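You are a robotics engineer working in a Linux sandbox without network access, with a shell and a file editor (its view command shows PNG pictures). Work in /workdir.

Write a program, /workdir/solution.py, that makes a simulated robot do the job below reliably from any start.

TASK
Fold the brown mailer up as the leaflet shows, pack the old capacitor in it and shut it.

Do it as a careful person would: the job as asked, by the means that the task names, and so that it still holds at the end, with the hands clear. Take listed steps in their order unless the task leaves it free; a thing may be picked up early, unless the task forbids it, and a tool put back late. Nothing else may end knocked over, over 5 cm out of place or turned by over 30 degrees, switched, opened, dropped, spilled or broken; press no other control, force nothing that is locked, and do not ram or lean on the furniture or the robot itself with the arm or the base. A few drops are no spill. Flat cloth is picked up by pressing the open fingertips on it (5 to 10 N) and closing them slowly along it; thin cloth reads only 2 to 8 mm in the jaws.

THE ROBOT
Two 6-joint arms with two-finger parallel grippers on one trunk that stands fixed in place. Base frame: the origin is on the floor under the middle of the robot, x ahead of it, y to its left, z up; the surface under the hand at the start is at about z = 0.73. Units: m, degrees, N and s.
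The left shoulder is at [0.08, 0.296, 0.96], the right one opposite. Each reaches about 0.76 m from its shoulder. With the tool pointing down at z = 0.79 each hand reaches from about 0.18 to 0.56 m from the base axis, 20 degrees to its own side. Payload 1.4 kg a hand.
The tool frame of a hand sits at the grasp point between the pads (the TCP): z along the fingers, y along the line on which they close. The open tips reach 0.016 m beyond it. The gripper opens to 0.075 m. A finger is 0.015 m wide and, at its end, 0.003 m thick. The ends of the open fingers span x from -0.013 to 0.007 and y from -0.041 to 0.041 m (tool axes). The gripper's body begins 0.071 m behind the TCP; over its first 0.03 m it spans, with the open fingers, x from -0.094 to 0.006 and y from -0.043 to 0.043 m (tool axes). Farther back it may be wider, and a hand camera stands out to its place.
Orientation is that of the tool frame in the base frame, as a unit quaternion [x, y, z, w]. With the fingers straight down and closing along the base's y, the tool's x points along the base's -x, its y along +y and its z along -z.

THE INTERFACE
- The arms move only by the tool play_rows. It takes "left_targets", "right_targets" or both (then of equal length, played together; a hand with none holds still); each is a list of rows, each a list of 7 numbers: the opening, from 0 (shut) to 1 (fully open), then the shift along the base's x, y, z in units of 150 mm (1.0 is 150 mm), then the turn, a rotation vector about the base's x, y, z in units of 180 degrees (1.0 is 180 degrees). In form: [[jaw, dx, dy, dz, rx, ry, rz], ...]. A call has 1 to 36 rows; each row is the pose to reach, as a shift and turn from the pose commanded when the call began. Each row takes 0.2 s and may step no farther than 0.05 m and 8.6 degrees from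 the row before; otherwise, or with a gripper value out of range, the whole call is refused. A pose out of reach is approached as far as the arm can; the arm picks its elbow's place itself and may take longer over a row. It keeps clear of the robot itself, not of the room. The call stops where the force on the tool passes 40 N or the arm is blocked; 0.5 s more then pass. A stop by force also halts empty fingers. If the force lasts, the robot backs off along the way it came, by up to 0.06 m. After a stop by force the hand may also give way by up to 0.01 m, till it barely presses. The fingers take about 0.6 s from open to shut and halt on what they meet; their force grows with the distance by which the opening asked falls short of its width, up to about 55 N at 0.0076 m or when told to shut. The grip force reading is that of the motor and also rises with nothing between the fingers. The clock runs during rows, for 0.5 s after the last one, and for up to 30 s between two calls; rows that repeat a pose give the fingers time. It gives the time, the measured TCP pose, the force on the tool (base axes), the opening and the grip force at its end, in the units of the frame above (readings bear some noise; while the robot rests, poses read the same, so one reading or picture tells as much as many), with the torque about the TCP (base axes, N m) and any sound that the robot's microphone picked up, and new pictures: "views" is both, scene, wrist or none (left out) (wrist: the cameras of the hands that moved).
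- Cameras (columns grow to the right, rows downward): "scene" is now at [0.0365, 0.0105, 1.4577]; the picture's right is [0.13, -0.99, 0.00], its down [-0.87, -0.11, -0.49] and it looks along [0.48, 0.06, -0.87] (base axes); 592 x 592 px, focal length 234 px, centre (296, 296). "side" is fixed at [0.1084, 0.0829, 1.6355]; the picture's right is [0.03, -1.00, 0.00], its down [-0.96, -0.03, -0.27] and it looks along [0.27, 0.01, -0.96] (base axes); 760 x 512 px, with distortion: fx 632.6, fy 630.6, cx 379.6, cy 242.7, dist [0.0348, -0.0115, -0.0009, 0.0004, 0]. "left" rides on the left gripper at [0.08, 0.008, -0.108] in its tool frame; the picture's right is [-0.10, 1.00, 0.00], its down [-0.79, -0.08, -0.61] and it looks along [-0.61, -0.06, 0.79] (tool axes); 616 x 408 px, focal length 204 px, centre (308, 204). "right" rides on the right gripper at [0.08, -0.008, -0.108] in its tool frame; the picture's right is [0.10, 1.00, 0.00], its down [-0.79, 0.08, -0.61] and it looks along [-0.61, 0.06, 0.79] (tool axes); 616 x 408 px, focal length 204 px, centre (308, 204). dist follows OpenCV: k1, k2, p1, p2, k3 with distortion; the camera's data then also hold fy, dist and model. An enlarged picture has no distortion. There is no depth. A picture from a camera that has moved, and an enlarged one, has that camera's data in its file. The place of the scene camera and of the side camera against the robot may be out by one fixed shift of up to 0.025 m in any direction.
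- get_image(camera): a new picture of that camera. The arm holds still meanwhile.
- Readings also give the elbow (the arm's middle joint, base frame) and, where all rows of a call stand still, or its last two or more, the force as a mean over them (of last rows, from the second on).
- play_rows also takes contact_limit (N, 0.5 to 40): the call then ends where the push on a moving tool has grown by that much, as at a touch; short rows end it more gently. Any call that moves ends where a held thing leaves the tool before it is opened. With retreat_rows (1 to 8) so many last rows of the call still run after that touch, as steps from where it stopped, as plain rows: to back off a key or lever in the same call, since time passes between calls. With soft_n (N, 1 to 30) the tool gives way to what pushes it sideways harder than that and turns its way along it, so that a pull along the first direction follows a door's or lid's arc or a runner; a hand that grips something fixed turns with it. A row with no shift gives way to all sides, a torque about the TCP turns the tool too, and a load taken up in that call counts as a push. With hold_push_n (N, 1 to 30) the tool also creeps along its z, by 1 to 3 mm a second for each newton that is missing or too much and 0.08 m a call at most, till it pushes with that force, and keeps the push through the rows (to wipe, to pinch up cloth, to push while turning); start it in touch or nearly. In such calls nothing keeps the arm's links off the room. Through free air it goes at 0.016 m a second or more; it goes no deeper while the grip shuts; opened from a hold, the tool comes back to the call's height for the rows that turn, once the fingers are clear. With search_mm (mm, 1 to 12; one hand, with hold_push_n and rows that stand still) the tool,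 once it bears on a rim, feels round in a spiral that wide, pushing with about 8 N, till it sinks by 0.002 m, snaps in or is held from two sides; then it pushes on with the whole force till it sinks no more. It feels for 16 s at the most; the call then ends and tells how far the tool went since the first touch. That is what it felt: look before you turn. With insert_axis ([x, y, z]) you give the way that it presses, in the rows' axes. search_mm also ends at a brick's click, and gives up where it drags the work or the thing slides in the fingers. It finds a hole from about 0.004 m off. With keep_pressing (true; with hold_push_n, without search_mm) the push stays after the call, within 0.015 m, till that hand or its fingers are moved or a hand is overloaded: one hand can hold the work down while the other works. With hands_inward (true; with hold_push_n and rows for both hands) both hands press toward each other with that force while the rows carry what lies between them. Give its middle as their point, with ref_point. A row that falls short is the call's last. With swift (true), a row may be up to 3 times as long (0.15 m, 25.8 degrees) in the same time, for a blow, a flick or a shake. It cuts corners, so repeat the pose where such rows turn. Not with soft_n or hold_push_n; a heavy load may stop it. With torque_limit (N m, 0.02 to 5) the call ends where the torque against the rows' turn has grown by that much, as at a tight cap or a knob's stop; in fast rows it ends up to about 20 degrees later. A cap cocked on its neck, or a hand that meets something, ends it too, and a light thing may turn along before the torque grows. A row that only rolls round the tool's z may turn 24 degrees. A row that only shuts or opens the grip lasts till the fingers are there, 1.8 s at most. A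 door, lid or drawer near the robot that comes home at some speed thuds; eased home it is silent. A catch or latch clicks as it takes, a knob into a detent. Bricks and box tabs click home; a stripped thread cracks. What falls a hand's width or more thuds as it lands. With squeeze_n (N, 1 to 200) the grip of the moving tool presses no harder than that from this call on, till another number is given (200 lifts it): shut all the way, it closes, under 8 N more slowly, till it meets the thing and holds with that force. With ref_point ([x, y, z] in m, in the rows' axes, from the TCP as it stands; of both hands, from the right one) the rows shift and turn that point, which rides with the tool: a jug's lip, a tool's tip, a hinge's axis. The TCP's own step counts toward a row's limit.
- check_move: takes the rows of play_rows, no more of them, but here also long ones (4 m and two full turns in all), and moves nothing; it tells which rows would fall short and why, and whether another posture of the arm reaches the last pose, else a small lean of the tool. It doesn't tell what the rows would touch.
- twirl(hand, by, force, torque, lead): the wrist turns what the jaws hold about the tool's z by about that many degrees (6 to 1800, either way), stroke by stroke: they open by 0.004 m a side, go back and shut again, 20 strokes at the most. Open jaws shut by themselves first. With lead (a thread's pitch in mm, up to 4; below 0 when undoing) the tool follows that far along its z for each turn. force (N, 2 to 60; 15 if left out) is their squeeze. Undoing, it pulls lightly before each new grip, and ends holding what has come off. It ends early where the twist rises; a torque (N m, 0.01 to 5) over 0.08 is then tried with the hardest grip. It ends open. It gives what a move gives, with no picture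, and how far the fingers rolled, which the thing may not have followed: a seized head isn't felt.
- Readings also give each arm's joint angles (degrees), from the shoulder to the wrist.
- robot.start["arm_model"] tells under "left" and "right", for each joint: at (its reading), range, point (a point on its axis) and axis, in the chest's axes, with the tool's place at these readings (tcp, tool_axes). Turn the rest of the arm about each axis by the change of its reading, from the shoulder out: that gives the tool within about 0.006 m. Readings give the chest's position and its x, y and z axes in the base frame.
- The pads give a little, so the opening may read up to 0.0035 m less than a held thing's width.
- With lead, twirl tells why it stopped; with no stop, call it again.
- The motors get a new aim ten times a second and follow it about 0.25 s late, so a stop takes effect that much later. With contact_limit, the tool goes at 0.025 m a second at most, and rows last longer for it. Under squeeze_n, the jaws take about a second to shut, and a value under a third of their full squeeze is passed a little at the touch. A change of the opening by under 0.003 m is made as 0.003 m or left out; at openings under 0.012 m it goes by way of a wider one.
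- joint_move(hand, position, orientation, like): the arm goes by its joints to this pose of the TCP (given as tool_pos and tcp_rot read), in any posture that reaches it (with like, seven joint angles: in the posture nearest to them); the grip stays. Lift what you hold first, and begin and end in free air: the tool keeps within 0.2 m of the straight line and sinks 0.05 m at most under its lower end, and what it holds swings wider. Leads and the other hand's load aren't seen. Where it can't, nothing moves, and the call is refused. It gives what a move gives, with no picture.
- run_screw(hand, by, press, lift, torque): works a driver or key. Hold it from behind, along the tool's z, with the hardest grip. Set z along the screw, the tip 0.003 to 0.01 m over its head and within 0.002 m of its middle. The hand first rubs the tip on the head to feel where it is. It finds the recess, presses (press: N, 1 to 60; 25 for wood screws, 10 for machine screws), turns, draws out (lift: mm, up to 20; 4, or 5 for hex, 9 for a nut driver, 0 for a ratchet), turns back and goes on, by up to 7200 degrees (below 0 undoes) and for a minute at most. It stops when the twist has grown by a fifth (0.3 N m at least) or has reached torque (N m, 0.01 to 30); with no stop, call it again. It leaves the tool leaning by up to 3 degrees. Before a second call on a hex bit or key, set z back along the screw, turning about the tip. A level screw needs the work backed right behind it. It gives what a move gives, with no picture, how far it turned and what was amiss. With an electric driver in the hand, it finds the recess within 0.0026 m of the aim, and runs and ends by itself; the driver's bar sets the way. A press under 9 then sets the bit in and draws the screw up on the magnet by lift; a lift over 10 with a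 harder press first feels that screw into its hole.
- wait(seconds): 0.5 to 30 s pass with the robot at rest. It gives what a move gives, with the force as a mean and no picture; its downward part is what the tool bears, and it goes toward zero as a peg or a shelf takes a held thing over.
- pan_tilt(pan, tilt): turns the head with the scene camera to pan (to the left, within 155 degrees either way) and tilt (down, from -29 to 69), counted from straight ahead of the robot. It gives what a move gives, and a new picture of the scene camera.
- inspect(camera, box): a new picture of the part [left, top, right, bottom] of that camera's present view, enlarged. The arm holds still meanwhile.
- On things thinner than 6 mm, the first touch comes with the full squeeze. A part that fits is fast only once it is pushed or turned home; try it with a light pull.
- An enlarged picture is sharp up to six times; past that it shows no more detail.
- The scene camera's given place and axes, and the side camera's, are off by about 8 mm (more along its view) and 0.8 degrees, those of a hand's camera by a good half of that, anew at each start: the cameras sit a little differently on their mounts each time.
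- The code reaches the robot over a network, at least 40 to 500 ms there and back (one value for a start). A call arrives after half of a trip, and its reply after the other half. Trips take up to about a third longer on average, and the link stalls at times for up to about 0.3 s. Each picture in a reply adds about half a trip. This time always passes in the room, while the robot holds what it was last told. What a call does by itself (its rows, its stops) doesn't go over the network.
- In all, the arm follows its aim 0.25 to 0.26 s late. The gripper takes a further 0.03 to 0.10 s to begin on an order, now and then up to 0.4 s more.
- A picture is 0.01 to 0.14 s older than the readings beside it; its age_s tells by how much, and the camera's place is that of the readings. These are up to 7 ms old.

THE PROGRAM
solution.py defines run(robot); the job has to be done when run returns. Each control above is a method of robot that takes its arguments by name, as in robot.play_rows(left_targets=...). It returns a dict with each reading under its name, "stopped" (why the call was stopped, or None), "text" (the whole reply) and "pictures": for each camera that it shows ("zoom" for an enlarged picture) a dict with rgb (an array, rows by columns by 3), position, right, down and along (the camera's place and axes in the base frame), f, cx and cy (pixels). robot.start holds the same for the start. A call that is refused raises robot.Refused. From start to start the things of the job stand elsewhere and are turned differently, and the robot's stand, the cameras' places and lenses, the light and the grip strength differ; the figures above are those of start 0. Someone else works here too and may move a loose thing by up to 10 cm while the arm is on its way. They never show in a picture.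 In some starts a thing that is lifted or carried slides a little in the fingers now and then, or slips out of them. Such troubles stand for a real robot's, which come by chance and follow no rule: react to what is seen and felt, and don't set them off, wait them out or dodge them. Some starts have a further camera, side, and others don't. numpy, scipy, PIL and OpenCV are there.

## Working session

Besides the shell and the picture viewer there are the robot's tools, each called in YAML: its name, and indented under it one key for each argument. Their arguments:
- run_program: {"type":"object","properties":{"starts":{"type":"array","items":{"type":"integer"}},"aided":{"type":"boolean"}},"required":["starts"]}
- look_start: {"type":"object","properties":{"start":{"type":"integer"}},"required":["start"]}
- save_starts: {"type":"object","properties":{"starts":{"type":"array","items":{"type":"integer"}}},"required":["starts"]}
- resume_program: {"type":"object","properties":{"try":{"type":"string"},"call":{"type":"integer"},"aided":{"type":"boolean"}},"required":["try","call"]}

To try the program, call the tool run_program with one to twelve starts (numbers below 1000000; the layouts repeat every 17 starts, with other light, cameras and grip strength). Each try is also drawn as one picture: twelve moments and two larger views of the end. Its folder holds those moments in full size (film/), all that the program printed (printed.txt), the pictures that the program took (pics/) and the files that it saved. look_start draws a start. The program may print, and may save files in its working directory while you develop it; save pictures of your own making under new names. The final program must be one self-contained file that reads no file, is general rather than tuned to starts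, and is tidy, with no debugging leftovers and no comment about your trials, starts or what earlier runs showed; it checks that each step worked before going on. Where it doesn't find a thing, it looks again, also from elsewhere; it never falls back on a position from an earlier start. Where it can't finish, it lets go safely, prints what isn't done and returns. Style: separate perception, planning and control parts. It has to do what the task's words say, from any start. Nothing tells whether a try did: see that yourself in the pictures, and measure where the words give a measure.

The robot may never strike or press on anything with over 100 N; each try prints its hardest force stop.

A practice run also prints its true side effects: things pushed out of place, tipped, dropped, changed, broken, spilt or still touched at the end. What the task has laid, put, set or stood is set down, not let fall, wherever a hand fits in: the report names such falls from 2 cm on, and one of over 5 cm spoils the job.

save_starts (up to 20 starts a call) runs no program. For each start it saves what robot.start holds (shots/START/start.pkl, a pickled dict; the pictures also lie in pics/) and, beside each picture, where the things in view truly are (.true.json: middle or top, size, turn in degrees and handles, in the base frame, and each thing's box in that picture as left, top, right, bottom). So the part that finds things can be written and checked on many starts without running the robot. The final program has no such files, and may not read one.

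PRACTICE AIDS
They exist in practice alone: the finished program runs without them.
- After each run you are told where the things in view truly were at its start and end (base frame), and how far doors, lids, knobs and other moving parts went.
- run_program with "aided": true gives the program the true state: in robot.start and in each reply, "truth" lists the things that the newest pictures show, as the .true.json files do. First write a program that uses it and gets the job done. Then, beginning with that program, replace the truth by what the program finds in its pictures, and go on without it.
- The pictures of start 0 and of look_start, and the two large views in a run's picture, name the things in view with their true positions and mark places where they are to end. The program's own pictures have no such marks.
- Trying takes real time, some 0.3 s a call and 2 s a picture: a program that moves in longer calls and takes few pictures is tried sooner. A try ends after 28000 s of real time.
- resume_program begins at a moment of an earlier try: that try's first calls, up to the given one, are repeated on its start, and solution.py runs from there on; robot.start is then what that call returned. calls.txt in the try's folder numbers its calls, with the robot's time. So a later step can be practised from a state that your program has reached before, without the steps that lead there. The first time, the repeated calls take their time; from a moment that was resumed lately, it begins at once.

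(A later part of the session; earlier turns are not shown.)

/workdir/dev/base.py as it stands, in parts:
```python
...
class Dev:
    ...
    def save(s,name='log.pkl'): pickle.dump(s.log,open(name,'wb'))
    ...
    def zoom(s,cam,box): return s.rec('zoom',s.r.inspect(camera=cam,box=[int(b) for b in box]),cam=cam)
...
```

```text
truly, at the start (base frame, m): brown mailer middle [0.433, 0.17, 0.731], turned -62.0 degrees; old capacitor middle [0.556, -0.157, 0.746], turned -155.0 degrees; brown mailer inside top [0.437, 0.172, 0.733], turned -62.0 degrees; brown mailer left front ear middle [0.311, 0.232, 0.731], turned to -0.0 degrees (shut 90.0, open 0.0); brown mailer left outer wall middle [0.377, 0.275, 0.731], turned to -0.0 degrees (shut 90.0, open 0.0); brown mailer left wall top middle [0.363, 0.3, 0.731], turned to 0.0 degrees (shut 90.0, open 0.0); brown mailer left inner wall middle [0.35, 0.325, 0.731], turned to 0.0 degrees (shut 90.0, open 0.0); brown mailer front wall middle [0.364, 0.132, 0.731], turned to 0.0 degrees (shut 90.0, open 0.0); brown mailer left back ear middle [0.448, 0.307, 0.731], turned to 0.0 degrees (shut 90.0, open 0.0); brown mailer back wall middle [0.504, 0.208, 0.731], turned to -0.0 degrees (shut 90.0, open 0.0); brown mailer right front ear middle [0.418, 0.033, 0.731], turned to -0.0 degrees (shut 90.0, open 0.0); brown mailer left lid wing middle [0.525, 0.333, 0.731], turned to 0.0 degrees (shut 90.0, open 0.0); brown mailer right outer wall middle [0.49, 0.065, 0.731], turned to -0.0 degrees (shut 90.0, open 0.0); brown mailer lid middle [0.572, 0.245, 0.731], turned to -0.0 degrees (shut 90.0, open 0.0); brown mailer right wall top middle [0.504, 0.04, 0.731], turned to 0.0 degrees (shut 90.0, open 0.0); brown mailer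 right back ear middle [0.556, 0.107, 0.731], turned to 0.0 degrees (shut 90.0, open 0.0)
truly, at the end (base frame, m): brown mailer middle [0.409, -0.007, 0.731], turned -90.0 degrees; old capacitor middle [0.411, -0.017, 0.749], turned -91.0 degrees; brown mailer inside top [0.413, -0.008, 0.733], turned -90.0 degrees; brown mailer right wall top middle [0.408, -0.098, 0.783], turned to 84.6 degrees (shut 90.0, open 0.0); brown mailer right outer wall middle [0.408, -0.101, 0.757], turned to 89.5 degrees (shut 90.0, open 0.0); brown mailer right front ear middle [0.377, -0.097, 0.756], turned to 89.5 degrees (shut 90.0, open 0.0); brown mailer right lid wing middle [0.408, -0.09, 0.762], turned to 88.8 degrees (shut 90.0, open 0.0); brown mailer right inner wall middle [0.408, -0.094, 0.758], turned to 94.5 degrees (shut 90.0, open 0.0); brown mailer right back ear middle [0.438, -0.098, 0.755], turned to 89.5 degrees (shut 90.0, open 0.0); brown mailer left wall top middle [0.409, 0.083, 0.783], turned to 78.8 degrees (shut 90.0, open 0.0); brown mailer left outer wall middle [0.409, 0.086, 0.757], turned to 89.6 degrees (shut 90.0, open 0.0); brown mailer left front ear middle [0.378, 0.083, 0.756], turned to 89.5 degrees (shut 90.0, open 0.0); brown mailer left inner wall middle [0.409, 0.079, 0.759], turned to 100.2 degrees (shut 90.0, open 0.0); brown mailer left lid wing middle [0.409, 0.075, 0.762], turned to 88.8 degrees (shut 90.0, open 0.0); brown mailer lid middle [0.409, -0.007, 0.78], turned to 91.5 degrees (shut 90.0, open 0.0); brown mailer left back ear middle [0.439, 0.082, 0.755], turned to 89.5 degrees (shut 90.0, open 0.0)
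truly, parts that move: brown mailer left front ear turns from 90 (shut) to 0 (open) degrees: -0 at the start, -78.8 to 164.9 on the way, 89.5 at the end; brown mailer left outer wall turns from 90 (shut) to 0 (open) degrees: -0 at the start, -0.1 to 90.7 on the way, 89.6 at the end; brown mailer left wall top turns from 90 (shut) to 0 (open) degrees: 0 at the start, -1.7 to 80.3 on the way, 78.8 at the end; brown mailer left inner wall turns from 90 (shut) to 0 (open) degrees: 0 at the start, 0 to 131.4 on the way, 100.2 at the end; brown mailer front wall turns from 90 (shut) to 0 (open) degrees: 0 at the start, 0 to 163.1 on the way, 89.3 at the end; brown mailer left back ear turns from 90 (shut) to 0 (open) degrees: 0 at the start, -42 to 152.7 on the way, 89.5 at the end; brown mailer back wall turns from 90 (shut) to 0 (open) degrees: -0 at the start, -0 to 153.1 on the way, 91.1 at the end; brown mailer right front ear turns from 90 (shut) to 0 (open) degrees: -0 at the start, -78.8 to 163.1 on the way, 89.5 at the end
The mailer is folded, packed and shut.

start 143: the program ran to its end; ended at 1250 s after 612 calls; force stops 0; side effects: none; picture: runs/087_start143/film.png
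truly, at the start (base frame, m): brown mailer middle [0.363, 0.199, 0.731], turned -79.0 degrees; old capacitor middle [0.351, -0.083, 0.746], turned -156.0 degrees; brown mailer inside top [0.367, 0.2, 0.733], turned -79.0 degrees; brown mailer left wall top middle [0.336, 0.345, 0.731], turned to 0.0 degrees (shut 90.0, open 0.0); brown mailer left outer wall middle [0.341, 0.316, 0.731], turned to -0.0 degrees (shut 90.0, open 0.0); brown mailer left inner wall middle [0.33, 0.372, 0.731], turned to 0.0 degrees (shut 90.0, open 0.0); brown mailer left front ear middle [0.265, 0.296, 0.731], turned to -0.0 degrees (shut 90.0, open 0.0); brown mailer left back ear middle [0.419, 0.325, 0.731], turned to 0.0 degrees (shut 90.0, open 0.0); brown mailer front wall middle [0.286, 0.184, 0.731], turned to 0.0 degrees (shut 90.0, open 0.0); brown mailer back wall middle [0.442, 0.214, 0.731], turned to -0.0 degrees (shut 90.0, open 0.0); brown mailer left lid wing middle [0.5, 0.328, 0.731], turned to 0.0 degrees (shut 90.0, open 0.0); brown mailer lid middle [0.518, 0.229, 0.731], turned to -0.0 degrees (shut 90.0, open 0.0); brown mailer right outer wall middle [0.386, 0.083, 0.731], turned to -0.0 degrees (shut 90.0, open 0.0); brown mailer right front ear middle [0.308, 0.073, 0.731], turned to -0.0 degrees (shut 90.0, open 0.0); brown mailer right back ear middle [0.462, 0.103, 0.731], turned to 0.0 degrees (shut 90.0, open 0.0); brown mailer tuck flap middle [0.591, 0.243, 0.731], turned to -0.0 degrees (shut 90.0, open 0.0)
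truly, at the end (base frame, m): brown mailer middle [0.4, -0.018, 0.731], turned -90.0 degrees; old capacitor middle [0.406, -0.027, 0.749], turned -93.0 degrees; brown mailer inside top [0.404, -0.018, 0.733], turned -90.0 degrees; brown mailer right wall top middle [0.4, -0.108, 0.783], turned to 85.9 degrees (shut 90.0, open 0.0); brown mailer right front ear middle [0.369, -0.108, 0.756], turned to 89.5 degrees (shut 90.0, open 0.0); brown mailer right outer wall middle [0.4, -0.112, 0.757], turned to 89.5 degrees (shut 90.0, open 0.0); brown mailer right lid wing middle [0.4, -0.1, 0.762], turned to 88.8 degrees (shut 90.0, open 0.0); brown mailer right inner wall middle [0.4, -0.104, 0.758], turned to 93.3 degrees (shut 90.0, open 0.0); brown mailer right back ear middle [0.43, -0.108, 0.755], turned to 89.5 degrees (shut 90.0, open 0.0); brown mailer left wall top middle [0.401, 0.072, 0.783], turned to 80.8 degrees (shut 90.0, open 0.0); brown mailer left outer wall middle [0.401, 0.075, 0.757], turned to 89.5 degrees (shut 90.0, open 0.0); brown mailer left front ear middle [0.37, 0.072, 0.756], turned to 89.5 degrees (shut 90.0, open 0.0); brown mailer left inner wall middle [0.401, 0.068, 0.758], turned to 98.3 degrees (shut 90.0, open 0.0); brown mailer left lid wing middle [0.401, 0.062, 0.762], turned to 95.8 degrees (shut 90.0, open 0.0); brown mailer left back ear middle [0.431, 0.072, 0.755], turned to 89.5 degrees (shut 90.0, open 0.0); brown mailer lid middle [0.401, -0.018, 0.78], turned to 91.5 degrees (shut 90.0, open 0.0)
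truly, parts that move: brown mailer left wall top turns from 90 (shut) to 0 (open) degrees: 0 at the start, -1.6 to 82.3 on the way, 80.8 at the end; brown mailer left outer wall turns from 90 (shut) to 0 (open) degrees: -0 at the start, -0.1 to 90.7 on the way, 89.5 at the end; brown mailer left inner wall turns from 90 (shut) to 0 (open) degrees: 0 at the start, -0.1 to 139.6 on the way, 98.3 at the end; brown mailer left front ear turns from 90 (shut) to 0 (open) degrees: -0 at the start, -40.3 to 159.1 on the way, 89.5 at the end; brown mailer left back ear turns from 90 (shut) to 0 (open) degrees: 0 at the start, -50.5 to 155.2 on the way, 89.5 at the end; brown mailer front wall turns from 90 (shut) to 0 (open) degrees: 0 at the start, 0 to 152.4 on the way, 89.3 at the end; brown mailer back wall turns from 90 (shut) to 0 (open) degrees: -0 at the start, -0 to 155.5 on the way, 91.1 at the end; brown mailer left lid wing turns from 90 (shut) to 0 (open) degrees: 0 at the start, -1.1 to 166.7 on the way, 95.8 at the end
The mailer is folded, packed and shut.

start 144: the program ran to its end; ended at 1250 s after 589 calls; force stops 0; side effects: none; picture: runs/087_start144/film.png
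truly, at the start (base frame, m): brown mailer middle [0.457, 0.095, 0.731], turned -52.0 degrees; old capacitor middle [0.424, -0.222, 0.746], turned -31.0 degrees; brown mailer inside top [0.46, 0.097, 0.733], turned -52.0 degrees; brown mailer left front ear middle [0.325, 0.136, 0.731], turned to -0.0 degrees (shut 90.0, open 0.0); brown mailer left outer wall middle [0.383, 0.189, 0.731], turned to -0.0 degrees (shut 90.0, open 0.0); brown mailer left wall top middle [0.366, 0.211, 0.731], turned to 0.0 degrees (shut 90.0, open 0.0); brown mailer left inner wall middle [0.348, 0.234, 0.731], turned to 0.0 degrees (shut 90.0, open 0.0); brown mailer right front ear middle [0.465, -0.043, 0.731], turned to -0.0 degrees (shut 90.0, open 0.0); brown mailer front wall middle [0.394, 0.046, 0.731], turned to 0.0 degrees (shut 90.0, open 0.0); brown mailer left back ear middle [0.448, 0.232, 0.731], turned to 0.0 degrees (shut 90.0, open 0.0); brown mailer right outer wall middle [0.53, 0.001, 0.731], turned to -0.0 degrees (shut 90.0, open 0.0); brown mailer back wall middle [0.519, 0.144, 0.731], turned to -0.0 degrees (shut 90.0, open 0.0); brown mailer right wall top middle [0.548, -0.022, 0.731], turned to 0.0 degrees (shut 90.0, open 0.0); brown mailer right inner wall middle [0.565, -0.044, 0.731], turned to 0.0 degrees (shut 90.0, open 0.0); brown mailer left lid wing middle [0.52, 0.272, 0.731], turned to 0.0 degrees (shut 90.0, open 0.0); brown mailer lid middle [0.581, 0.192, 0.731], turned to -0.0 degrees (shut 90.0, open 0.0)
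truly, at the end (base frame, m): brown mailer middle [0.416, -0.014, 0.731], turned -88.0 degrees; old capacitor middle [0.415, -0.028, 0.749], turned -90.0 degrees; brown mailer inside top [0.42, -0.013, 0.733], turned -88.0 degrees; brown mailer right wall top middle [0.42, -0.104, 0.783], turned to 82.9 degrees (shut 90.0, open 0.0); brown mailer left wall top middle [0.412, 0.077, 0.783], turned to 79.6 degrees (shut 90.0, open 0.0); brown mailer left front ear middle [0.381, 0.075, 0.756], turned to 89.5 degrees (shut 90.0, open 0.0); brown mailer right front ear middle [0.389, -0.105, 0.756], turned to 89.5 degrees (shut 90.0, open 0.0); brown mailer right outer wall middle [0.42, -0.107, 0.757], turned to 89.5 degrees (shut 90.0, open 0.0); brown mailer left outer wall middle [0.412, 0.08, 0.757], turned to 89.5 degrees (shut 90.0, open 0.0); brown mailer right lid wing middle [0.42, -0.096, 0.762], turned to 88.8 degrees (shut 90.0, open 0.0); brown mailer right inner wall middle [0.42, -0.1, 0.758], turned to 96.2 degrees (shut 90.0, open 0.0); brown mailer left inner wall middle [0.412, 0.073, 0.759], turned to 99.4 degrees (shut 90.0, open 0.0); brown mailer left lid wing middle [0.413, 0.069, 0.762], turned to 88.8 degrees (shut 90.0, open 0.0); brown mailer right back ear middle [0.45, -0.102, 0.755], turned to 89.5 degrees (shut 90.0, open 0.0); brown mailer left back ear middle [0.442, 0.078, 0.755], turned to 89.5 degrees (shut 90.0, open 0.0); brown mailer front wall middle [0.362, -0.016, 0.757], turned to 89.3 degrees (shut 90.0, open 0.0)
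truly, parts that move: brown mailer left front ear turns from 90 (shut) to 0 (open) degrees: -0 at the start, -78.2 to 162.9 on the way, 89.5 at the end; brown mailer left outer wall turns from 90 (shut) to 0 (open) degrees: -0 at the start, -0.1 to 90.7 on the way, 89.5 at the end; brown mailer left wall top turns from 90 (shut) to 0 (open) degrees: 0 at the start, -1.4 to 81.2 on the way, 79.6 at the end; brown mailer left inner wall turns from 90 (shut) to 0 (open) degrees: 0 at the start, -0.1 to 138.5 on the way, 99.4 at the end; brown mailer right front ear turns from 90 (shut) to 0 (open) degrees: -0 at the start, -78.2 to 161.2 on the way, 89.5 at the end; brown mailer front wall turns from 90 (shut) to 0 (open) degrees: 0 at the start, 0 to 162.8 on the way, 89.3 at the end; brown mailer left back ear turns from 90 (shut) to 0 (open) degrees: 0 at the start, -58.2 to 153.3 on the way, 89.5 at the end; brown mailer right outer wall turns from 90 (shut) to 0 (open) degrees: -0 at the start, -0.1 to 90.7 on the way, 89.5 at the end
Trouble in curling a flap: the finger slipped off the flap.
The mailer is folded, packed and shut.

start 145: the program ran to its end; ended at 1201 s after 593 calls; force stops 0; side effects: none; picture: runs/087_start145/film.png
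truly, at the start (base frame, m): brown mailer middle [0.425, 0.099, 0.731], turned -16.0 degrees; old capacitor middle [0.396, -0.156, 0.746], turned 105.0 degrees; brown mailer inside top [0.426, 0.103, 0.733], turned -16.0 degrees; brown mailer left back ear middle [0.337, 0.205, 0.731], turned to 0.0 degrees (shut 90.0, open 0.0); brown mailer left outer wall middle [0.31, 0.131, 0.731], turned to -0.0 degrees (shut 90.0, open 0.0); brown mailer left lid wing middle [0.371, 0.279, 0.731], turned to 0.0 degrees (shut 90.0, open 0.0); brown mailer left wall top middle [0.282, 0.139, 0.731], turned to 0.0 degrees (shut 90.0, open 0.0); brown mailer left inner wall middle [0.255, 0.147, 0.731], turned to 0.0 degrees (shut 90.0, open 0.0); brown mailer back wall middle [0.446, 0.176, 0.731], turned to -0.0 degrees (shut 90.0, open 0.0); brown mailer lid middle [0.467, 0.251, 0.731], turned to -0.0 degrees (shut 90.0, open 0.0); brown mailer left front ear middle [0.294, 0.055, 0.731], turned to -0.0 degrees (shut 90.0, open 0.0); brown mailer tuck flap middle [0.487, 0.322, 0.731], turned to -0.0 degrees (shut 90.0, open 0.0); brown mailer front wall middle [0.403, 0.023, 0.731], turned to 0.0 degrees (shut 90.0, open 0.0); brown mailer right back ear middle [0.555, 0.144, 0.731], turned to 0.0 degrees (shut 90.0, open 0.0); brown mailer right lid wing middle [0.564, 0.225, 0.731], turned to 0.0 degrees (shut 90.0, open 0.0); brown mailer right outer wall middle [0.539, 0.067, 0.731], turned to -0.0 degrees (shut 90.0, open 0.0)
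truly, at the end (base frame, m): brown mailer middle [0.413, -0.017, 0.731], turned -91.0 degrees; old capacitor middle [0.411, -0.033, 0.749], turned -87.0 degrees; brown mailer inside top [0.417, -0.017, 0.733], turned -91.0 degrees; brown mailer left wall top middle [0.414, 0.073, 0.783], turned to 78.9 degrees (shut 90.0, open 0.0); brown mailer left front ear middle [0.384, 0.073, 0.756], turned to 89.5 degrees (shut 90.0, open 0.0); brown mailer left outer wall middle [0.415, 0.076, 0.757], turned to 89.6 degrees (shut 90.0, open 0.0); brown mailer left inner wall middle [0.414, 0.069, 0.759], turned to 100.1 degrees (shut 90.0, open 0.0); brown mailer left lid wing middle [0.415, 0.065, 0.762], turned to 88.8 degrees (shut 90.0, open 0.0); brown mailer right wall top middle [0.411, -0.108, 0.783], turned to 88.3 degrees (shut 90.0, open 0.0); brown mailer left back ear middle [0.445, 0.072, 0.755], turned to 89.5 degrees (shut 90.0, open 0.0); brown mailer right outer wall middle [0.411, -0.111, 0.757], turned to 89.4 degrees (shut 90.0, open 0.0); brown mailer right front ear middle [0.38, -0.107, 0.756], turned to 89.5 degrees (shut 90.0, open 0.0); brown mailer right lid wing middle [0.411, -0.1, 0.762], turned to 88.8 degrees (shut 90.0, open 0.0); brown mailer right inner wall middle [0.411, -0.104, 0.758], turned to 90.9 degrees (shut 90.0, open 0.0); brown mailer right back ear middle [0.441, -0.108, 0.755], turned to 89.5 degrees (shut 90.0, open 0.0); brown mailer lid middle [0.413, -0.017, 0.78], turned to 91.5 degrees (shut 90.0, open 0.0)
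truly, parts that move: brown mailer left back ear turns from 90 (shut) to 0 (open) degrees: 0 at the start, -43.1 to 156.6 on the way, 89.5 at the end; brown mailer left outer wall turns from 90 (shut) to 0 (open) degrees: -0 at the start, -0.1 to 90.7 on the way, 89.6 at the end; brown mailer left lid wing turns from 90 (shut) to 0 (open) degrees: 0 at the start, -0.1 to 165.8 on the way, 88.8 at the end; brown mailer left wall top turns from 90 (shut) to 0 (open) degrees: 0 at the start, -0.6 to 80.3 on the way, 78.9 at the end; brown mailer left inner wall turns from 90 (shut) to 0 (open) degrees: 0 at the start, 0 to 136 on the way, 100.1 at the end; brown mailer back wall turns from 90 (shut) to 0 (open) degrees: -0 at the start, -0 to 153.4 on the way, 91.1 at the end; brown mailer lid turns from 90 (shut) to 0 (open) degrees: -0 at the start, -22.6 to 91.5 on the way, 91.5 at the end; brown mailer left front ear turns from 90 (shut) to 0 (open) degrees: -0 at the start, -46.5 to 161.3 on the way, 89.5 at the end
The mailer is folded, packed and shut.

start 146: the program ran to its end; ended at 1189 s after 586 calls; force stops 0; side effects: none; picture: runs/087_start146/film.png
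truly, at the start (base frame, m): brown mailer middle [0.465, 0.164, 0.731], turned -117.0 degrees; old capacitor middle [0.478, -0.145, 0.746], turned -58.0 degrees; brown mailer inside top [0.468, 0.162, 0.733], turned -117.0 degrees; brown mailer front wall middle [0.394, 0.2, 0.731], turned to 0.0 degrees (shut 90.0, open 0.0); brown mailer left front ear middle [0.447, 0.3, 0.731], turned to -0.0 degrees (shut 90.0, open 0.0); brown mailer left outer wall middle [0.519, 0.269, 0.731], turned to -0.0 degrees (shut 90.0, open 0.0); brown mailer left wall top middle [0.533, 0.295, 0.731], turned to 0.0 degrees (shut 90.0, open 0.0); brown mailer right front ear middle [0.343, 0.099, 0.731], turned to -0.0 degrees (shut 90.0, open 0.0); brown mailer left inner wall middle [0.546, 0.32, 0.731], turned to 0.0 degrees (shut 90.0, open 0.0); brown mailer back wall middle [0.535, 0.127, 0.731], turned to -0.0 degrees (shut 90.0, open 0.0); brown mailer right outer wall middle [0.41, 0.058, 0.731], turned to -0.0 degrees (shut 90.0, open 0.0); brown mailer left back ear middle [0.586, 0.228, 0.731], turned to 0.0 degrees (shut 90.0, open 0.0); brown mailer right wall top middle [0.397, 0.032, 0.731], turned to 0.0 degrees (shut 90.0, open 0.0); brown mailer right back ear middle [0.482, 0.027, 0.731], turned to 0.0 degrees (shut 90.0, open 0.0); brown mailer right inner wall middle [0.384, 0.007, 0.731], turned to 0.0 degrees (shut 90.0, open 0.0); brown mailer lid middle [0.605, 0.091, 0.731], turned to -0.0 degrees (shut 90.0, open 0.0)
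truly, at the end (base frame, m): brown mailer middle [0.419, -0.019, 0.731], turned -90.0 degrees; old capacitor middle [0.408, -0.017, 0.749], turned 91.0 degrees; brown mailer inside top [0.423, -0.019, 0.733], turned -90.0 degrees; brown mailer right wall top middle [0.419, -0.11, 0.783], turned to 85.1 degrees (shut 90.0, open 0.0); brown mailer right front ear middle [0.388, -0.109, 0.756], turned to 89.5 degrees (shut 90.0, open 0.0); brown mailer right outer wall middle [0.419, -0.113, 0.757], turned to 89.5 degrees (shut 90.0, open 0.0); brown mailer right lid wing middle [0.419, -0.102, 0.762], turned to 88.8 degrees (shut 90.0, open 0.0); brown mailer right inner wall middle [0.419, -0.106, 0.758], turned to 94.1 degrees (shut 90.0, open 0.0); brown mailer right back ear middle [0.449, -0.11, 0.755], turned to 89.5 degrees (shut 90.0, open 0.0); brown mailer left wall top middle [0.42, 0.071, 0.783], turned to 88.8 degrees (shut 90.0, open 0.0); brown mailer front wall middle [0.365, -0.019, 0.757], turned to 89.3 degrees (shut 90.0, open 0.0); brown mailer lid middle [0.42, -0.019, 0.78], turned to 91.5 degrees (shut 90.0, open 0.0); brown mailer tuck flap middle [0.368, -0.019, 0.756], turned to 88.0 degrees (shut 90.0, open 0.0); brown mailer left front ear middle [0.389, 0.071, 0.756], turned to 89.5 degrees (shut 90.0, open 0.0); brown mailer left outer wall middle [0.42, 0.074, 0.757], turned to 89.4 degrees (shut 90.0, open 0.0); brown mailer left lid wing middle [0.42, 0.063, 0.762], turned to 89.0 degrees (shut 90.0, open 0.0)
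truly, parts that move: brown mailer front wall turns from 90 (shut) to 0 (open) degrees: 0 at the start, 0 to 163 on the way, 89.3 at the end; brown mailer left front ear turns from 90 (shut) to 0 (open) degrees: -0 at the start, -78.7 to 163.8 on the way, 89.5 at the end; brown mailer left outer wall turns from 90 (shut) to 0 (open) degrees: -0 at the start, -0.1 to 90.7 on the way, 89.4 at the end; brown mailer left wall top turns from 90 (shut) to 0 (open) degrees: 0 at the start, -1.4 to 90.2 on the way, 88.8 at the end; brown mailer right front ear turns from 90 (shut) to 0 (open) degrees: -0 at the start, -78.7 to 164 on the way, 89.5 at the end; brown mailer left inner wall turns from 90 (shut) to 0 (open) degrees: 0 at the start, 0 to 136.6 on the way, 90.4 at the end; brown mailer back wall turns from 90 (shut) to 0 (open) degrees: -0 at the start, -0 to 155.3 on the way, 91.1 at the end; brown mailer right outer wall turns from 90 (shut) to 0 (open) degrees: -0 at the start, -0.7 to 90.7 on the way, 89.5 at the end
The mailer is folded, packed and shut.

start 148: the program ran to its end; ended at 1142 s after 591 calls; force stops 0; side effects: none; picture: runs/087_start148/film.png
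truly, at the start (base frame, m): brown mailer middle [0.408, -0.045, 0.731], turned -96.0 degrees; old capacitor middle [0.505, -0.298, 0.746], turned -76.0 degrees; brown mailer inside top [0.412, -0.046, 0.733], turned -96.0 degrees; brown mailer left front ear middle [0.343, 0.076, 0.731], turned to -0.0 degrees (shut 90.0, open 0.0); brown mailer left outer wall middle [0.421, 0.073, 0.731], turned to -0.0 degrees (shut 90.0, open 0.0); brown mailer front wall middle [0.329, -0.037, 0.731], turned to 0.0 degrees (shut 90.0, open 0.0); brown mailer left wall top middle [0.424, 0.102, 0.731], turned to 0.0 degrees (shut 90.0, open 0.0); brown mailer left inner wall middle [0.427, 0.13, 0.731], turned to 0.0 degrees (shut 90.0, open 0.0); brown mailer left back ear middle [0.498, 0.059, 0.731], turned to 0.0 degrees (shut 90.0, open 0.0); brown mailer back wall middle [0.487, -0.054, 0.731], turned to -0.0 degrees (shut 90.0, open 0.0); brown mailer right front ear middle [0.318, -0.15, 0.731], turned to -0.0 degrees (shut 90.0, open 0.0); brown mailer right outer wall middle [0.395, -0.164, 0.731], turned to -0.0 degrees (shut 90.0, open 0.0); brown mailer left lid wing middle [0.577, 0.037, 0.731], turned to 0.0 degrees (shut 90.0, open 0.0); brown mailer right wall top middle [0.392, -0.192, 0.731], turned to 0.0 degrees (shut 90.0, open 0.0); brown mailer lid middle [0.565, -0.063, 0.731], turned to -0.0 degrees (shut 90.0, open 0.0); brown mailer right back ear middle [0.473, -0.167, 0.731], turned to 0.0 degrees (shut 90.0, open 0.0)
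truly, at the end (base frame, m): brown mailer middle [0.392, -0.007, 0.731], turned -104.0 degrees; old capacitor middle [0.387, -0.005, 0.749], turned 75.0 degrees; brown mailer inside top [0.396, -0.008, 0.733], turned -104.0 degrees; brown mailer right wall top middle [0.371, -0.095, 0.782], turned to 93.5 degrees (shut 90.0, open 0.0); brown mailer right front ear middle [0.341, -0.087, 0.756], turned to 89.5 degrees (shut 90.0, open 0.0); brown mailer right outer wall middle [0.37, -0.098, 0.757], turned to 89.5 degrees (shut 90.0, open 0.0); brown mailer right lid wing middle [0.373, -0.087, 0.762], turned to 89.2 degrees (shut 90.0, open 0.0); brown mailer right inner wall middle [0.372, -0.091, 0.757], turned to 85.7 degrees (shut 90.0, open 0.0); brown mailer right back ear middle [0.4, -0.102, 0.755], turned to 89.5 degrees (shut 90.0, open 0.0); brown mailer left wall top middle [0.414, 0.081, 0.783], turned to 84.1 degrees (shut 90.0, open 0.0); brown mailer left front ear middle [0.384, 0.088, 0.756], turned to 89.5 degrees (shut 90.0, open 0.0); brown mailer lid middle [0.393, -0.007, 0.78], turned to 91.5 degrees (shut 90.0, open 0.0); brown mailer left outer wall middle [0.415, 0.084, 0.757], turned to 89.5 degrees (shut 90.0, open 0.0); brown mailer left inner wall middle [0.413, 0.077, 0.758], turned to 95.1 degrees (shut 90.0, open 0.0); brown mailer left lid wing middle [0.412, 0.071, 0.762], turned to 94.7 degrees (shut 90.0, open 0.0); brown mailer front wall middle [0.34, 0.006, 0.757], turned to 89.3 degrees (shut 90.0, open 0.0)
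truly, parts that move: brown mailer left front ear turns from 90 (shut) to 0 (open) degrees: -0 at the start, -51.2 to 162.6 on the way, 89.5 at the end; brown mailer left outer wall turns from 90 (shut) to 0 (open) degrees: -0 at the start, -0.1 to 90.7 on the way, 89.5 at the end; brown mailer front wall turns from 90 (shut) to 0 (open) degrees: 0 at the start, 0 to 155.8 on the way, 89.3 at the end; brown mailer left wall top turns from 90 (shut) to 0 (open) degrees: 0 at the start, -1.7 to 85.6 on the way, 84.1 at the end; brown mailer left inner wall turns from 90 (shut) to 0 (open) degrees: 0 at the start, 0 to 138 on the way, 95.1 at the end; brown mailer left back ear turns from 90 (shut) to 0 (open) degrees: 0 at the start, -55 to 156 on the way, 89.5 at the end; brown mailer back wall turns from 90 (shut) to 0 (open) degrees: -0 at the start, -0.1 to 156.9 on the way, 91.1 at the end; brown mailer right front ear turns from 90 (shut) to 0 (open) degrees: -0 at the start, -51.2 to 169.8 on the way, 89.5 at the end
The mailer is folded, packed and shut.

start 150: the program ran to its end; ended at 1121 s after 614 calls; force stops 0; side effects: none; picture: runs/087_start150/film.png
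truly, at the start (base frame, m): brown mailer middle [0.375, 0.158, 0.731], turned -68.0 degrees; old capacitor middle [0.271, -0.112, 0.746], turned -177.0 degrees; brown mailer inside top [0.379, 0.16, 0.733], turned -68.0 degrees; brown mailer left outer wall middle [0.331, 0.269, 0.731], turned to -0.0 degrees (shut 90.0, open 0.0); brown mailer left wall top middle [0.32, 0.295, 0.731], turned to 0.0 degrees (shut 90.0, open 0.0); brown mailer left back ear middle [0.406, 0.292, 0.731], turned to 0.0 degrees (shut 90.0, open 0.0); brown mailer left inner wall middle [0.31, 0.322, 0.731], turned to 0.0 degrees (shut 90.0, open 0.0); brown mailer left front ear middle [0.26, 0.234, 0.731], turned to -0.0 degrees (shut 90.0, open 0.0); brown mailer back wall middle [0.449, 0.188, 0.731], turned to -0.0 degrees (shut 90.0, open 0.0); brown mailer front wall middle [0.302, 0.129, 0.731], turned to 0.0 degrees (shut 90.0, open 0.0); brown mailer left lid wing middle [0.485, 0.31, 0.731], turned to 0.0 degrees (shut 90.0, open 0.0); brown mailer lid middle [0.521, 0.216, 0.731], turned to -0.0 degrees (shut 90.0, open 0.0); brown mailer right outer wall middle [0.419, 0.048, 0.731], turned to -0.0 degrees (shut 90.0, open 0.0); brown mailer right back ear middle [0.49, 0.082, 0.731], turned to 0.0 degrees (shut 90.0, open 0.0); brown mailer right front ear middle [0.345, 0.024, 0.731], turned to -0.0 degrees (shut 90.0, open 0.0); brown mailer tuck flap middle [0.59, 0.244, 0.731], turned to -0.0 degrees (shut 90.0, open 0.0)
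truly, at the end (base frame, m): brown mailer middle [0.39, -0.01, 0.731], turned -87.0 degrees; old capacitor middle [0.374, -0.023, 0.749], turned -100.0 degrees; brown mailer inside top [0.394, -0.009, 0.733], turned -87.0 degrees; brown mailer right wall top middle [0.394, -0.1, 0.782], turned to 89.3 degrees (shut 90.0, open 0.0); brown mailer right outer wall middle [0.394, -0.103, 0.757], turned to 89.4 degrees (shut 90.0, open 0.0); brown mailer right front ear middle [0.363, -0.101, 0.756], turned to 89.5 degrees (shut 90.0, open 0.0); brown mailer right inner wall middle [0.394, -0.096, 0.757], turned to 89.9 degrees (shut 90.0, open 0.0); brown mailer right lid wing middle [0.394, -0.09, 0.762], turned to 94.6 degrees (shut 90.0, open 0.0); brown mailer right back ear middle [0.424, -0.098, 0.755], turned to 89.5 degrees (shut 90.0, open 0.0); brown mailer left wall top middle [0.385, 0.081, 0.783], turned to 82.2 degrees (shut 90.0, open 0.0); brown mailer left outer wall middle [0.385, 0.084, 0.757], turned to 89.5 degrees (shut 90.0, open 0.0); brown mailer left inner wall middle [0.386, 0.077, 0.758], turned to 96.9 degrees (shut 90.0, open 0.0); brown mailer left lid wing middle [0.386, 0.073, 0.762], turned to 88.8 degrees (shut 90.0, open 0.0); brown mailer left back ear middle [0.415, 0.082, 0.755], turned to 89.5 degrees (shut 90.0, open 0.0); brown mailer left front ear middle [0.355, 0.079, 0.756], turned to 89.5 degrees (shut 90.0, open 0.0); brown mailer lid middle [0.39, -0.01, 0.78], turned to 91.5 degrees (shut 90.0, open 0.0)
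truly, parts that move: brown mailer left outer wall turns from 90 (shut) to 0 (open) degrees: -0 at the start, -0.1 to 90.7 on the way, 89.5 at the end; brown mailer left wall top turns from 90 (shut) to 0 (open) degrees: 0 at the start, -1.5 to 83.6 on the way, 82.2 at the end; brown mailer left back ear turns from 90 (shut) to 0 (open) degrees: 0 at the start, -37.5 to 154.6 on the way, 89.5 at the end; brown mailer left inner wall turns from 90 (shut) to 0 (open) degrees: 0 at the start, 0 to 137.6 on the way, 96.9 at the end; brown mailer left front ear turns from 90 (shut) to 0 (open) degrees: -0 at the start, -78.8 to 161 on the way, 89.5 at the end; brown mailer back wall turns from 90 (shut) to 0 (open) degrees: -0 at the start, -0 to 151.9 on the way, 91.1 at the end; brown mailer front wall turns from 90 (shut) to 0 (open) degrees: 0 at the start, 0 to 163.3 on the way, 89.3 at the end; brown mailer left lid wing turns from 90 (shut) to 0 (open) degrees: 0 at the start, 0 to 166.8 on the way, 88.8 at the end
The mailer is folded, packed and shut.
```

```bash
cd /workdir; cp solution.py old/tidy087.py; rm -rf old/dev087; cp -r dev old/dev087; ls runs/087_start141 runs/087_start141/film; ls runs/087_start141/pics | tail -8; python3 - <<'E'
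from PIL import Image, ImageDraw
import glob
S=[137,138,139,140,141,142,143,144,145,146,148,150]
sheet=Image.new('RGB',(4*400,3*400))
for i,s in enumerate(S):
    fs=sorted(glob.glob(f'runs/087_start{s}/pics/*zoom.png'),key=lambda f:int(f.split('/')[-1].split('_')[0]))
    im=Image.open(fs[-1]).convert('RGB'); im.thumbnail((400,400)); ImageDraw.Draw(im).text((4,4),f'{s} {fs[-1].split("/")[-1]}',fill='yellow')
    sheet.paste(im,(i%4*400,i//4*400))
sheet.save('tmp/ends087.png')
E
```

```text
runs/087_start141:
calls.txt
film
film.png
pics
printed.txt
solution.py

runs/087_start141/film:
00_0s.png
01_33s.png
02_81s.png
03_120s.png
04_173s.png
05_279s.png
06_391s.png
07_628s.png
08_735s.png
09_863s.png
10_1068s.png
11_1208s.png
651_zoom.json
651_zoom.png
670_zoom.json
670_zoom.png
671_zoom.json
671_zoom.png
672_zoom.json
672_zoom.png
```

View /workdir/tmp/ends087.png

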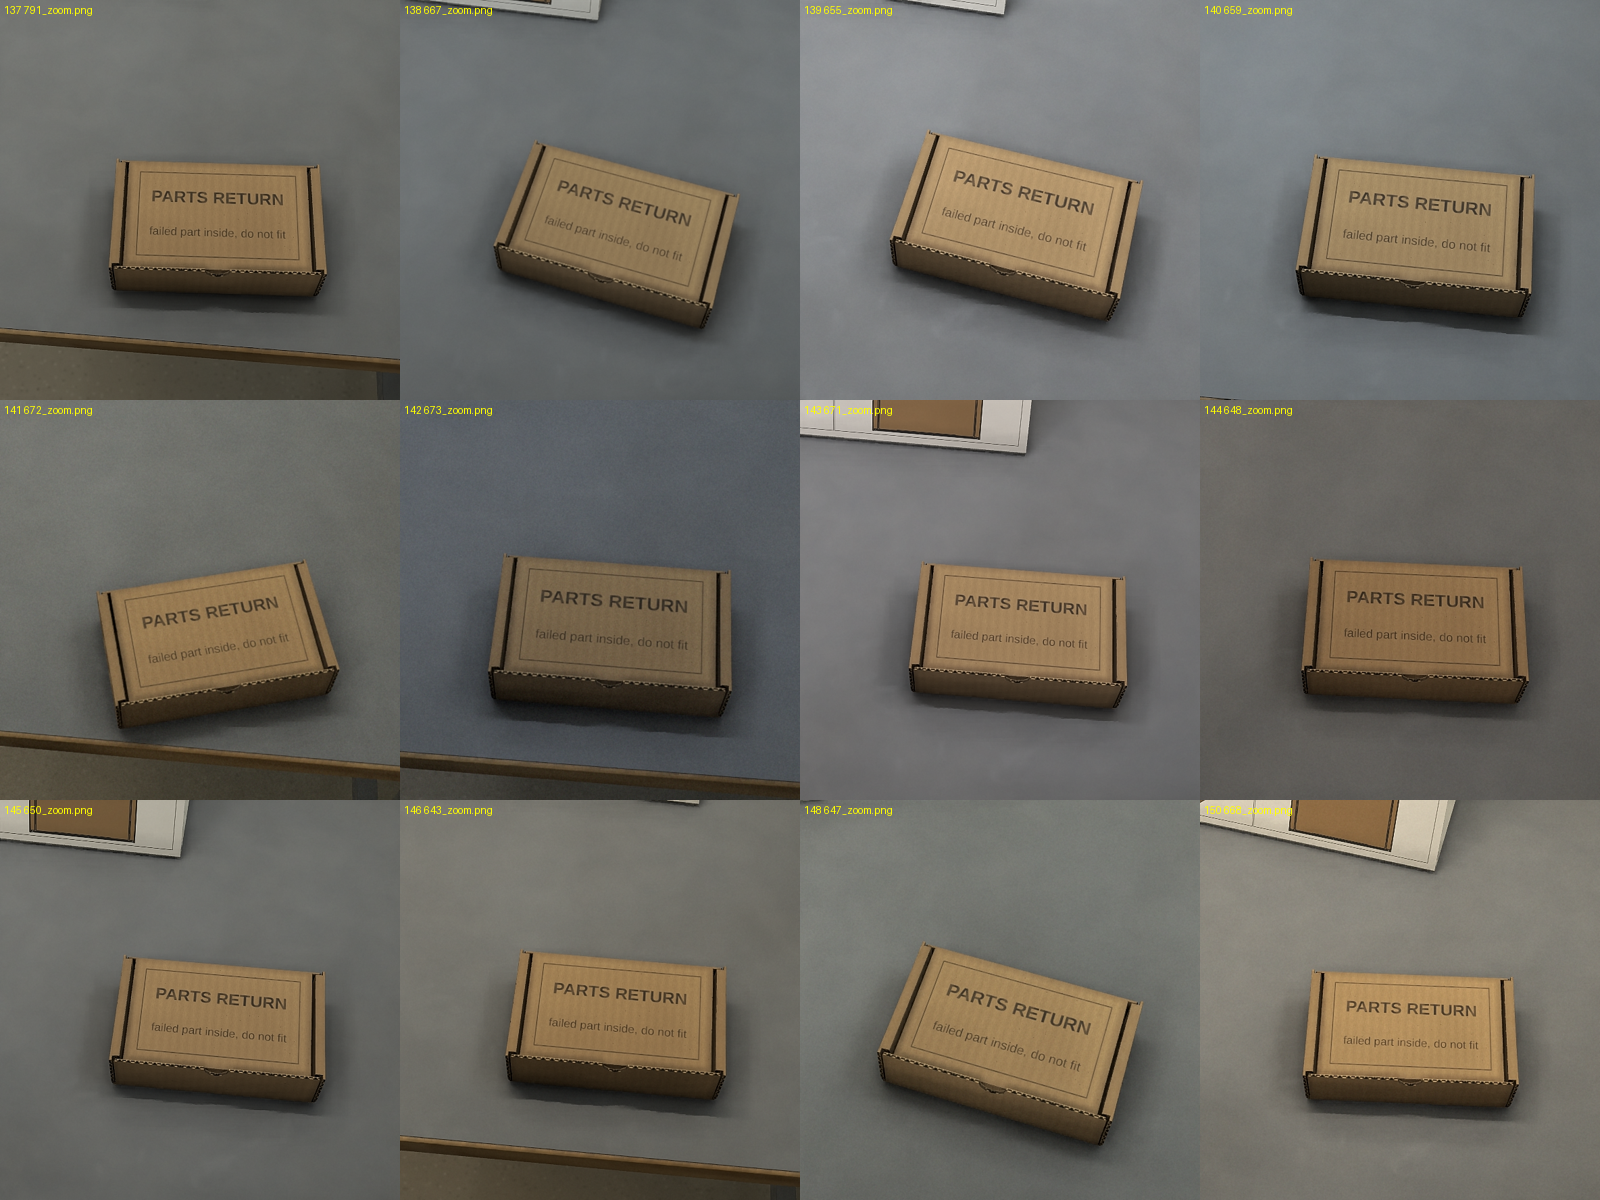

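```bash
cd /workdir; cat runs/087_start137/printed.txt; grep -n -i "stop\|force" runs/087_start137/calls.txt | head; sed -n 1,5p runs/087_start137/calls.txt; ls runs/087_start137/film; cat dev/slide.py
```

```text
Trouble in sliding the mailer: stopped in row 14 (left hand): the force on the tool passed its limit at 40 N (the readings are from after the stop); the commanded pose is now the measured one.
Trouble in rolling the sides: the tabs did not click.
The mailer is folded, packed and shut.
1 1.2 s joint_move
2 2.5 s joint_move
3 3.7 s pan_tilt
4 3.9 s inspect
5 4.5 s inspect
00_0s.png
01_32s.png
02_88s.png
03_129s.png
04_210s.png
05_300s.png
06_497s.png
07_692s.png
08_860s.png
09_1004s.png
10_1241s.png
11_1391s.png
HANDLES = (FRONT, INNER[1], INNER[-1])
def ways_between(a, b):
    """(cost, frames) for some ways to slide the mailer from frame a to b"""
    short = wrap(b.yaw - a.yaw); out = []
    for turn, back, aside, early in product((short, short - np.copysign(360, short)), (0, 45, 90, 135), (0, -70, 70), (0, 1, -1)):
        if abs(turn) > 240: continue
        u = np.linspace(0, 1, 4 * int(max(abs(turn) / 28, norm(b.t - a.t) / 90) + 1) + 1); bulge = np.sin(np.pi * u)
        frames = [Frame(a.t + (b.t - a.t) * v + vec(-back, aside, 0) * w, a.yaw + turn * (v + early * w / np.pi)) for v, w in zip(u, bulge)]
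        out.append((abs(turn) / 60 + back / 60 + abs(aside) / 60 + abs(early) / 2, frames))
    return sorted(out, key=lambda o: o[0])
def outline(angles):
    P = box_cloud(angles); return P[np.unique((P[:, :2] // 14).astype(int), axis=0, return_index=True)[1]]
def leeway(B, frames, P, things):
    """least gap between the mailer's points P and all that stands about, along frames that may begin in a tight place"""
    Q = np.array([f.out(P) for f in frames]); gap = np.minimum(B.room.gap(Q), Q[..., 0] - 60).min(1)
    if len(things): gap = np.minimum(gap, np.linalg.norm(Q[:, ::2, None, :2] - things[::2, :2], axis=-1).min((1, 2)))
    gap = np.minimum(gap, B.room.on_table(np.array([f.t for f in frames])) - 20)
    return (gap + np.maximum(0, 22 - gap[0]) * .7 ** np.arange(len(gap))).min()
def grips(B, flap): return straddles(flap, max(STEEP, flap.angle(B.angles)), 37)
def grip_margins(B, K, frames, up=0):
    """margin of each grip in each frame, at some height over the flap"""
    out = np.zeros((len(K), len(frames)))
    for h in HANDS:
        mine = [i for i, k in enumerate(K) if k.h == h]; keys = [K[i].pinch(up=up) for i in mine]; p, R = [np.concatenate(v) for v in zip(*[poses(keys, f) for f in frames])]
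        _, m, C = B.A[h].reach.solve(p, R); table, body = room_gap(B.room, C)
        out[mine] = np.min([m - 4, table, (body - 36) / 2, B.room.on_table(p) + 25], 0).reshape(len(frames), -1).T
    return out
def plan_slide(B, start, goal, things):
    """(score, handle, frames of the first leg, all frames) of the best way to bring the mailer to the goal in one or two legs"""
    P = outline(B.angles); ways = [(cost + 2 * max(0, 22 - leeway(B, frames, P, things)), frames) for cost, frames in ways_between(start, goal)]; best = (-99, None, None, None)
    K = {flap: grips(B, flap) for flap in HANDLES}; clouds = {flap: standing(B.angles, flap) for flap in HANDLES}; known = {}
    def taking(flap, frame):
        """what each grip on the flap is worth where it is taken, the flap being curled first if need be"""
        tag = flap, tuple(frame.t.round()), round(frame.yaw)
        if tag not in known:
            worth = np.array([min(rate(B, k.h, k.landing(), frame, clouds[flap], things=things), footing(B, k, frame)) for k in K[flap]]); cost = 0
            if flap.angle(B.angles) < STEEP: worth = np.minimum(worth, best_stroke(B, flap, frame, things=things)[0]); cost = 1 if flap is FRONT or flap.angle(B.angles) > 28 else 3
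            known[tag] = worth, cost
        return known[tag]
    def leg(M, above, frames, i, j):
        out = []
        for flap in HANDLES:
            held = np.minimum(M[flap][:, i:j + 1].min(1), above[flap][:, j] + 4)
            if held.max() > -3: worth, cost = taking(flap, frames[i]); out.append((min(np.minimum(held, worth).max(), 8) - cost, flap))
        return max(out, key=lambda o: o[0], default=(-50, None))
    for cost, frames in sorted(ways, key=lambda o: o[0])[:8]:
        M, above = [{flap: grip_margins(B, K[flap], frames, up) for flap in HANDLES} for up in (0, CLEAR)]; n = len(frames) - 1
        for split in [n, *sorted(range(2, n - 1, 1 + n // 16), key=lambda i: abs(i - n / 2))]:
            if 8 - cost - 4 * (split < n) <= best[0]: continue
            score, flap = leg(M, above, frames, 0, split)
            if split < n and score - 4 - cost > best[0]: score = min(score, leg(M, above, frames, split, n)[0]) - 4
            elif split < n: continue
            if score - cost > best[0]: best = score - cost, flap, frames[:split + 1], frames
    return best
def slide(B, flap, frames):
    """take the mailer by a curled flap and slide it along the frames"""
    K = grips(B, flap); cloud = standing(B.angles, flap); held = grip_margins(B, K, frames).min(1)
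    def worth(i):
        k = K[i]; leaving = [k.pinch(55, up, 0) for up in (0, 40, CLEAR)]
        return min(held[i], rate(B, k.h, k.landing(), B.f, cloud, things=clutter(B)), footing(B, k, B.f), rate(B, k.h, leaving, frames[-1], cloud) + 3, 10) - abs(k.beta) / 15
    i = max(np.flatnonzero(held >= min(held.max(), -3)), key=worth); k = K[i]; h = k.h; debug('slide', flap.creases[0], h, k.e[:2], k.beta, k.flip, f'score {worth(i):.0f} to', frames[-1].t[:2].round(), round(frames[-1].yaw))
    shoved = 13 * cosd(min(90, k.th0)) * flap.n; keys = [Frame(f.out(-u * shoved), f.yaw).key(k.pinch()) for f, u in zip(frames, np.linspace(0, 1, len(frames)))]; make_way(B, h, keys); B.loose = set(flap.creases); B.busy = h; B.mishaps.append((k, B.f)); grab(B, k)
    if 1 < B.A[h].opening < 9: B.send({h: B.A[h].commands(fill(B.A[h].key, keys, 20, 5))}); B.f = frames[-1]; B.mishaps.pop()
    B.go(h, k.pinch(0, 1, 0), k.pinch(0, 5, 0), k.pinch(14, 6, 0), k.pinch(30, 7, 0), k.pinch(55, 12, 0), step=5); B.go(h, k.pinch(55, CLEAR, 0))
class Stations:
    """where each side flap is curled, where the front and back walls are raised, and where all the rest is done"""
    def __init__(s, B):
        s.room = room = B.room; s.y = max(0, room.right + 340); s.blank = outline({}); s.rest = Frame(vec(420, 0, TABLE), -90)
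        s.walls = s.wall_place(B, (FRONT, TUCK))
        score, place = s.curling_place(B, INNER.values()); s.curling = {flap: place if score > 5 else s.curling_place(B, [flap])[1] for flap in INNER.values()}
    def gap(s, f): return s.room.gap(f.out(s.blank)).min()
    def around(s, x, y, low, yaw, aside):
        return [Frame(vec(x + dx, y + dy, TABLE), yaw) for dx, dy in sorted(product(range(0, int(low - x) - 1, -15), aside), key=norm)]
    def wall_place(s, B, flaps, hard=False):
        x, y = max(s.room.near + 132, 388), s.y / 3 + 40
        def worth(f):
            spare = s.gap(f) - 20; return min(spare / 2, spare / 8, 1) - norm(f.t[:2] - (x, y)) / 30 + min(2, *(best_stroke(B, flap, f, hard)[0] for flap in flaps))
        return max(s.around(x, y, max(370, s.room.near + 115), -151, (0, 20, -20, 45, -40)), key=worth)
    def curling_place(s, B, flaps):
        frames = [f for yaw in range(-75, -136, -15) for f in s.around(415, s.y, max(340, s.room.near + 50), yaw, (0, 25, -25, 50, 75))]; best = -99, None
        def worth(f): spare = s.gap(f) - 12; return min(spare, spare / 2, 4) - norm(f.t[:2] - (400, s.y)) / 100 - abs(f.yaw + 105) / 30
        for f in sorted(frames, key=worth, reverse=True):
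            if worth(f) + 7 <= best[0]: break
            best = max(best, (worth(f) + min(7, *(best_stroke(B, flap, f)[0] for flap in flaps)), f), key=lambda o: o[0])
        return best
```

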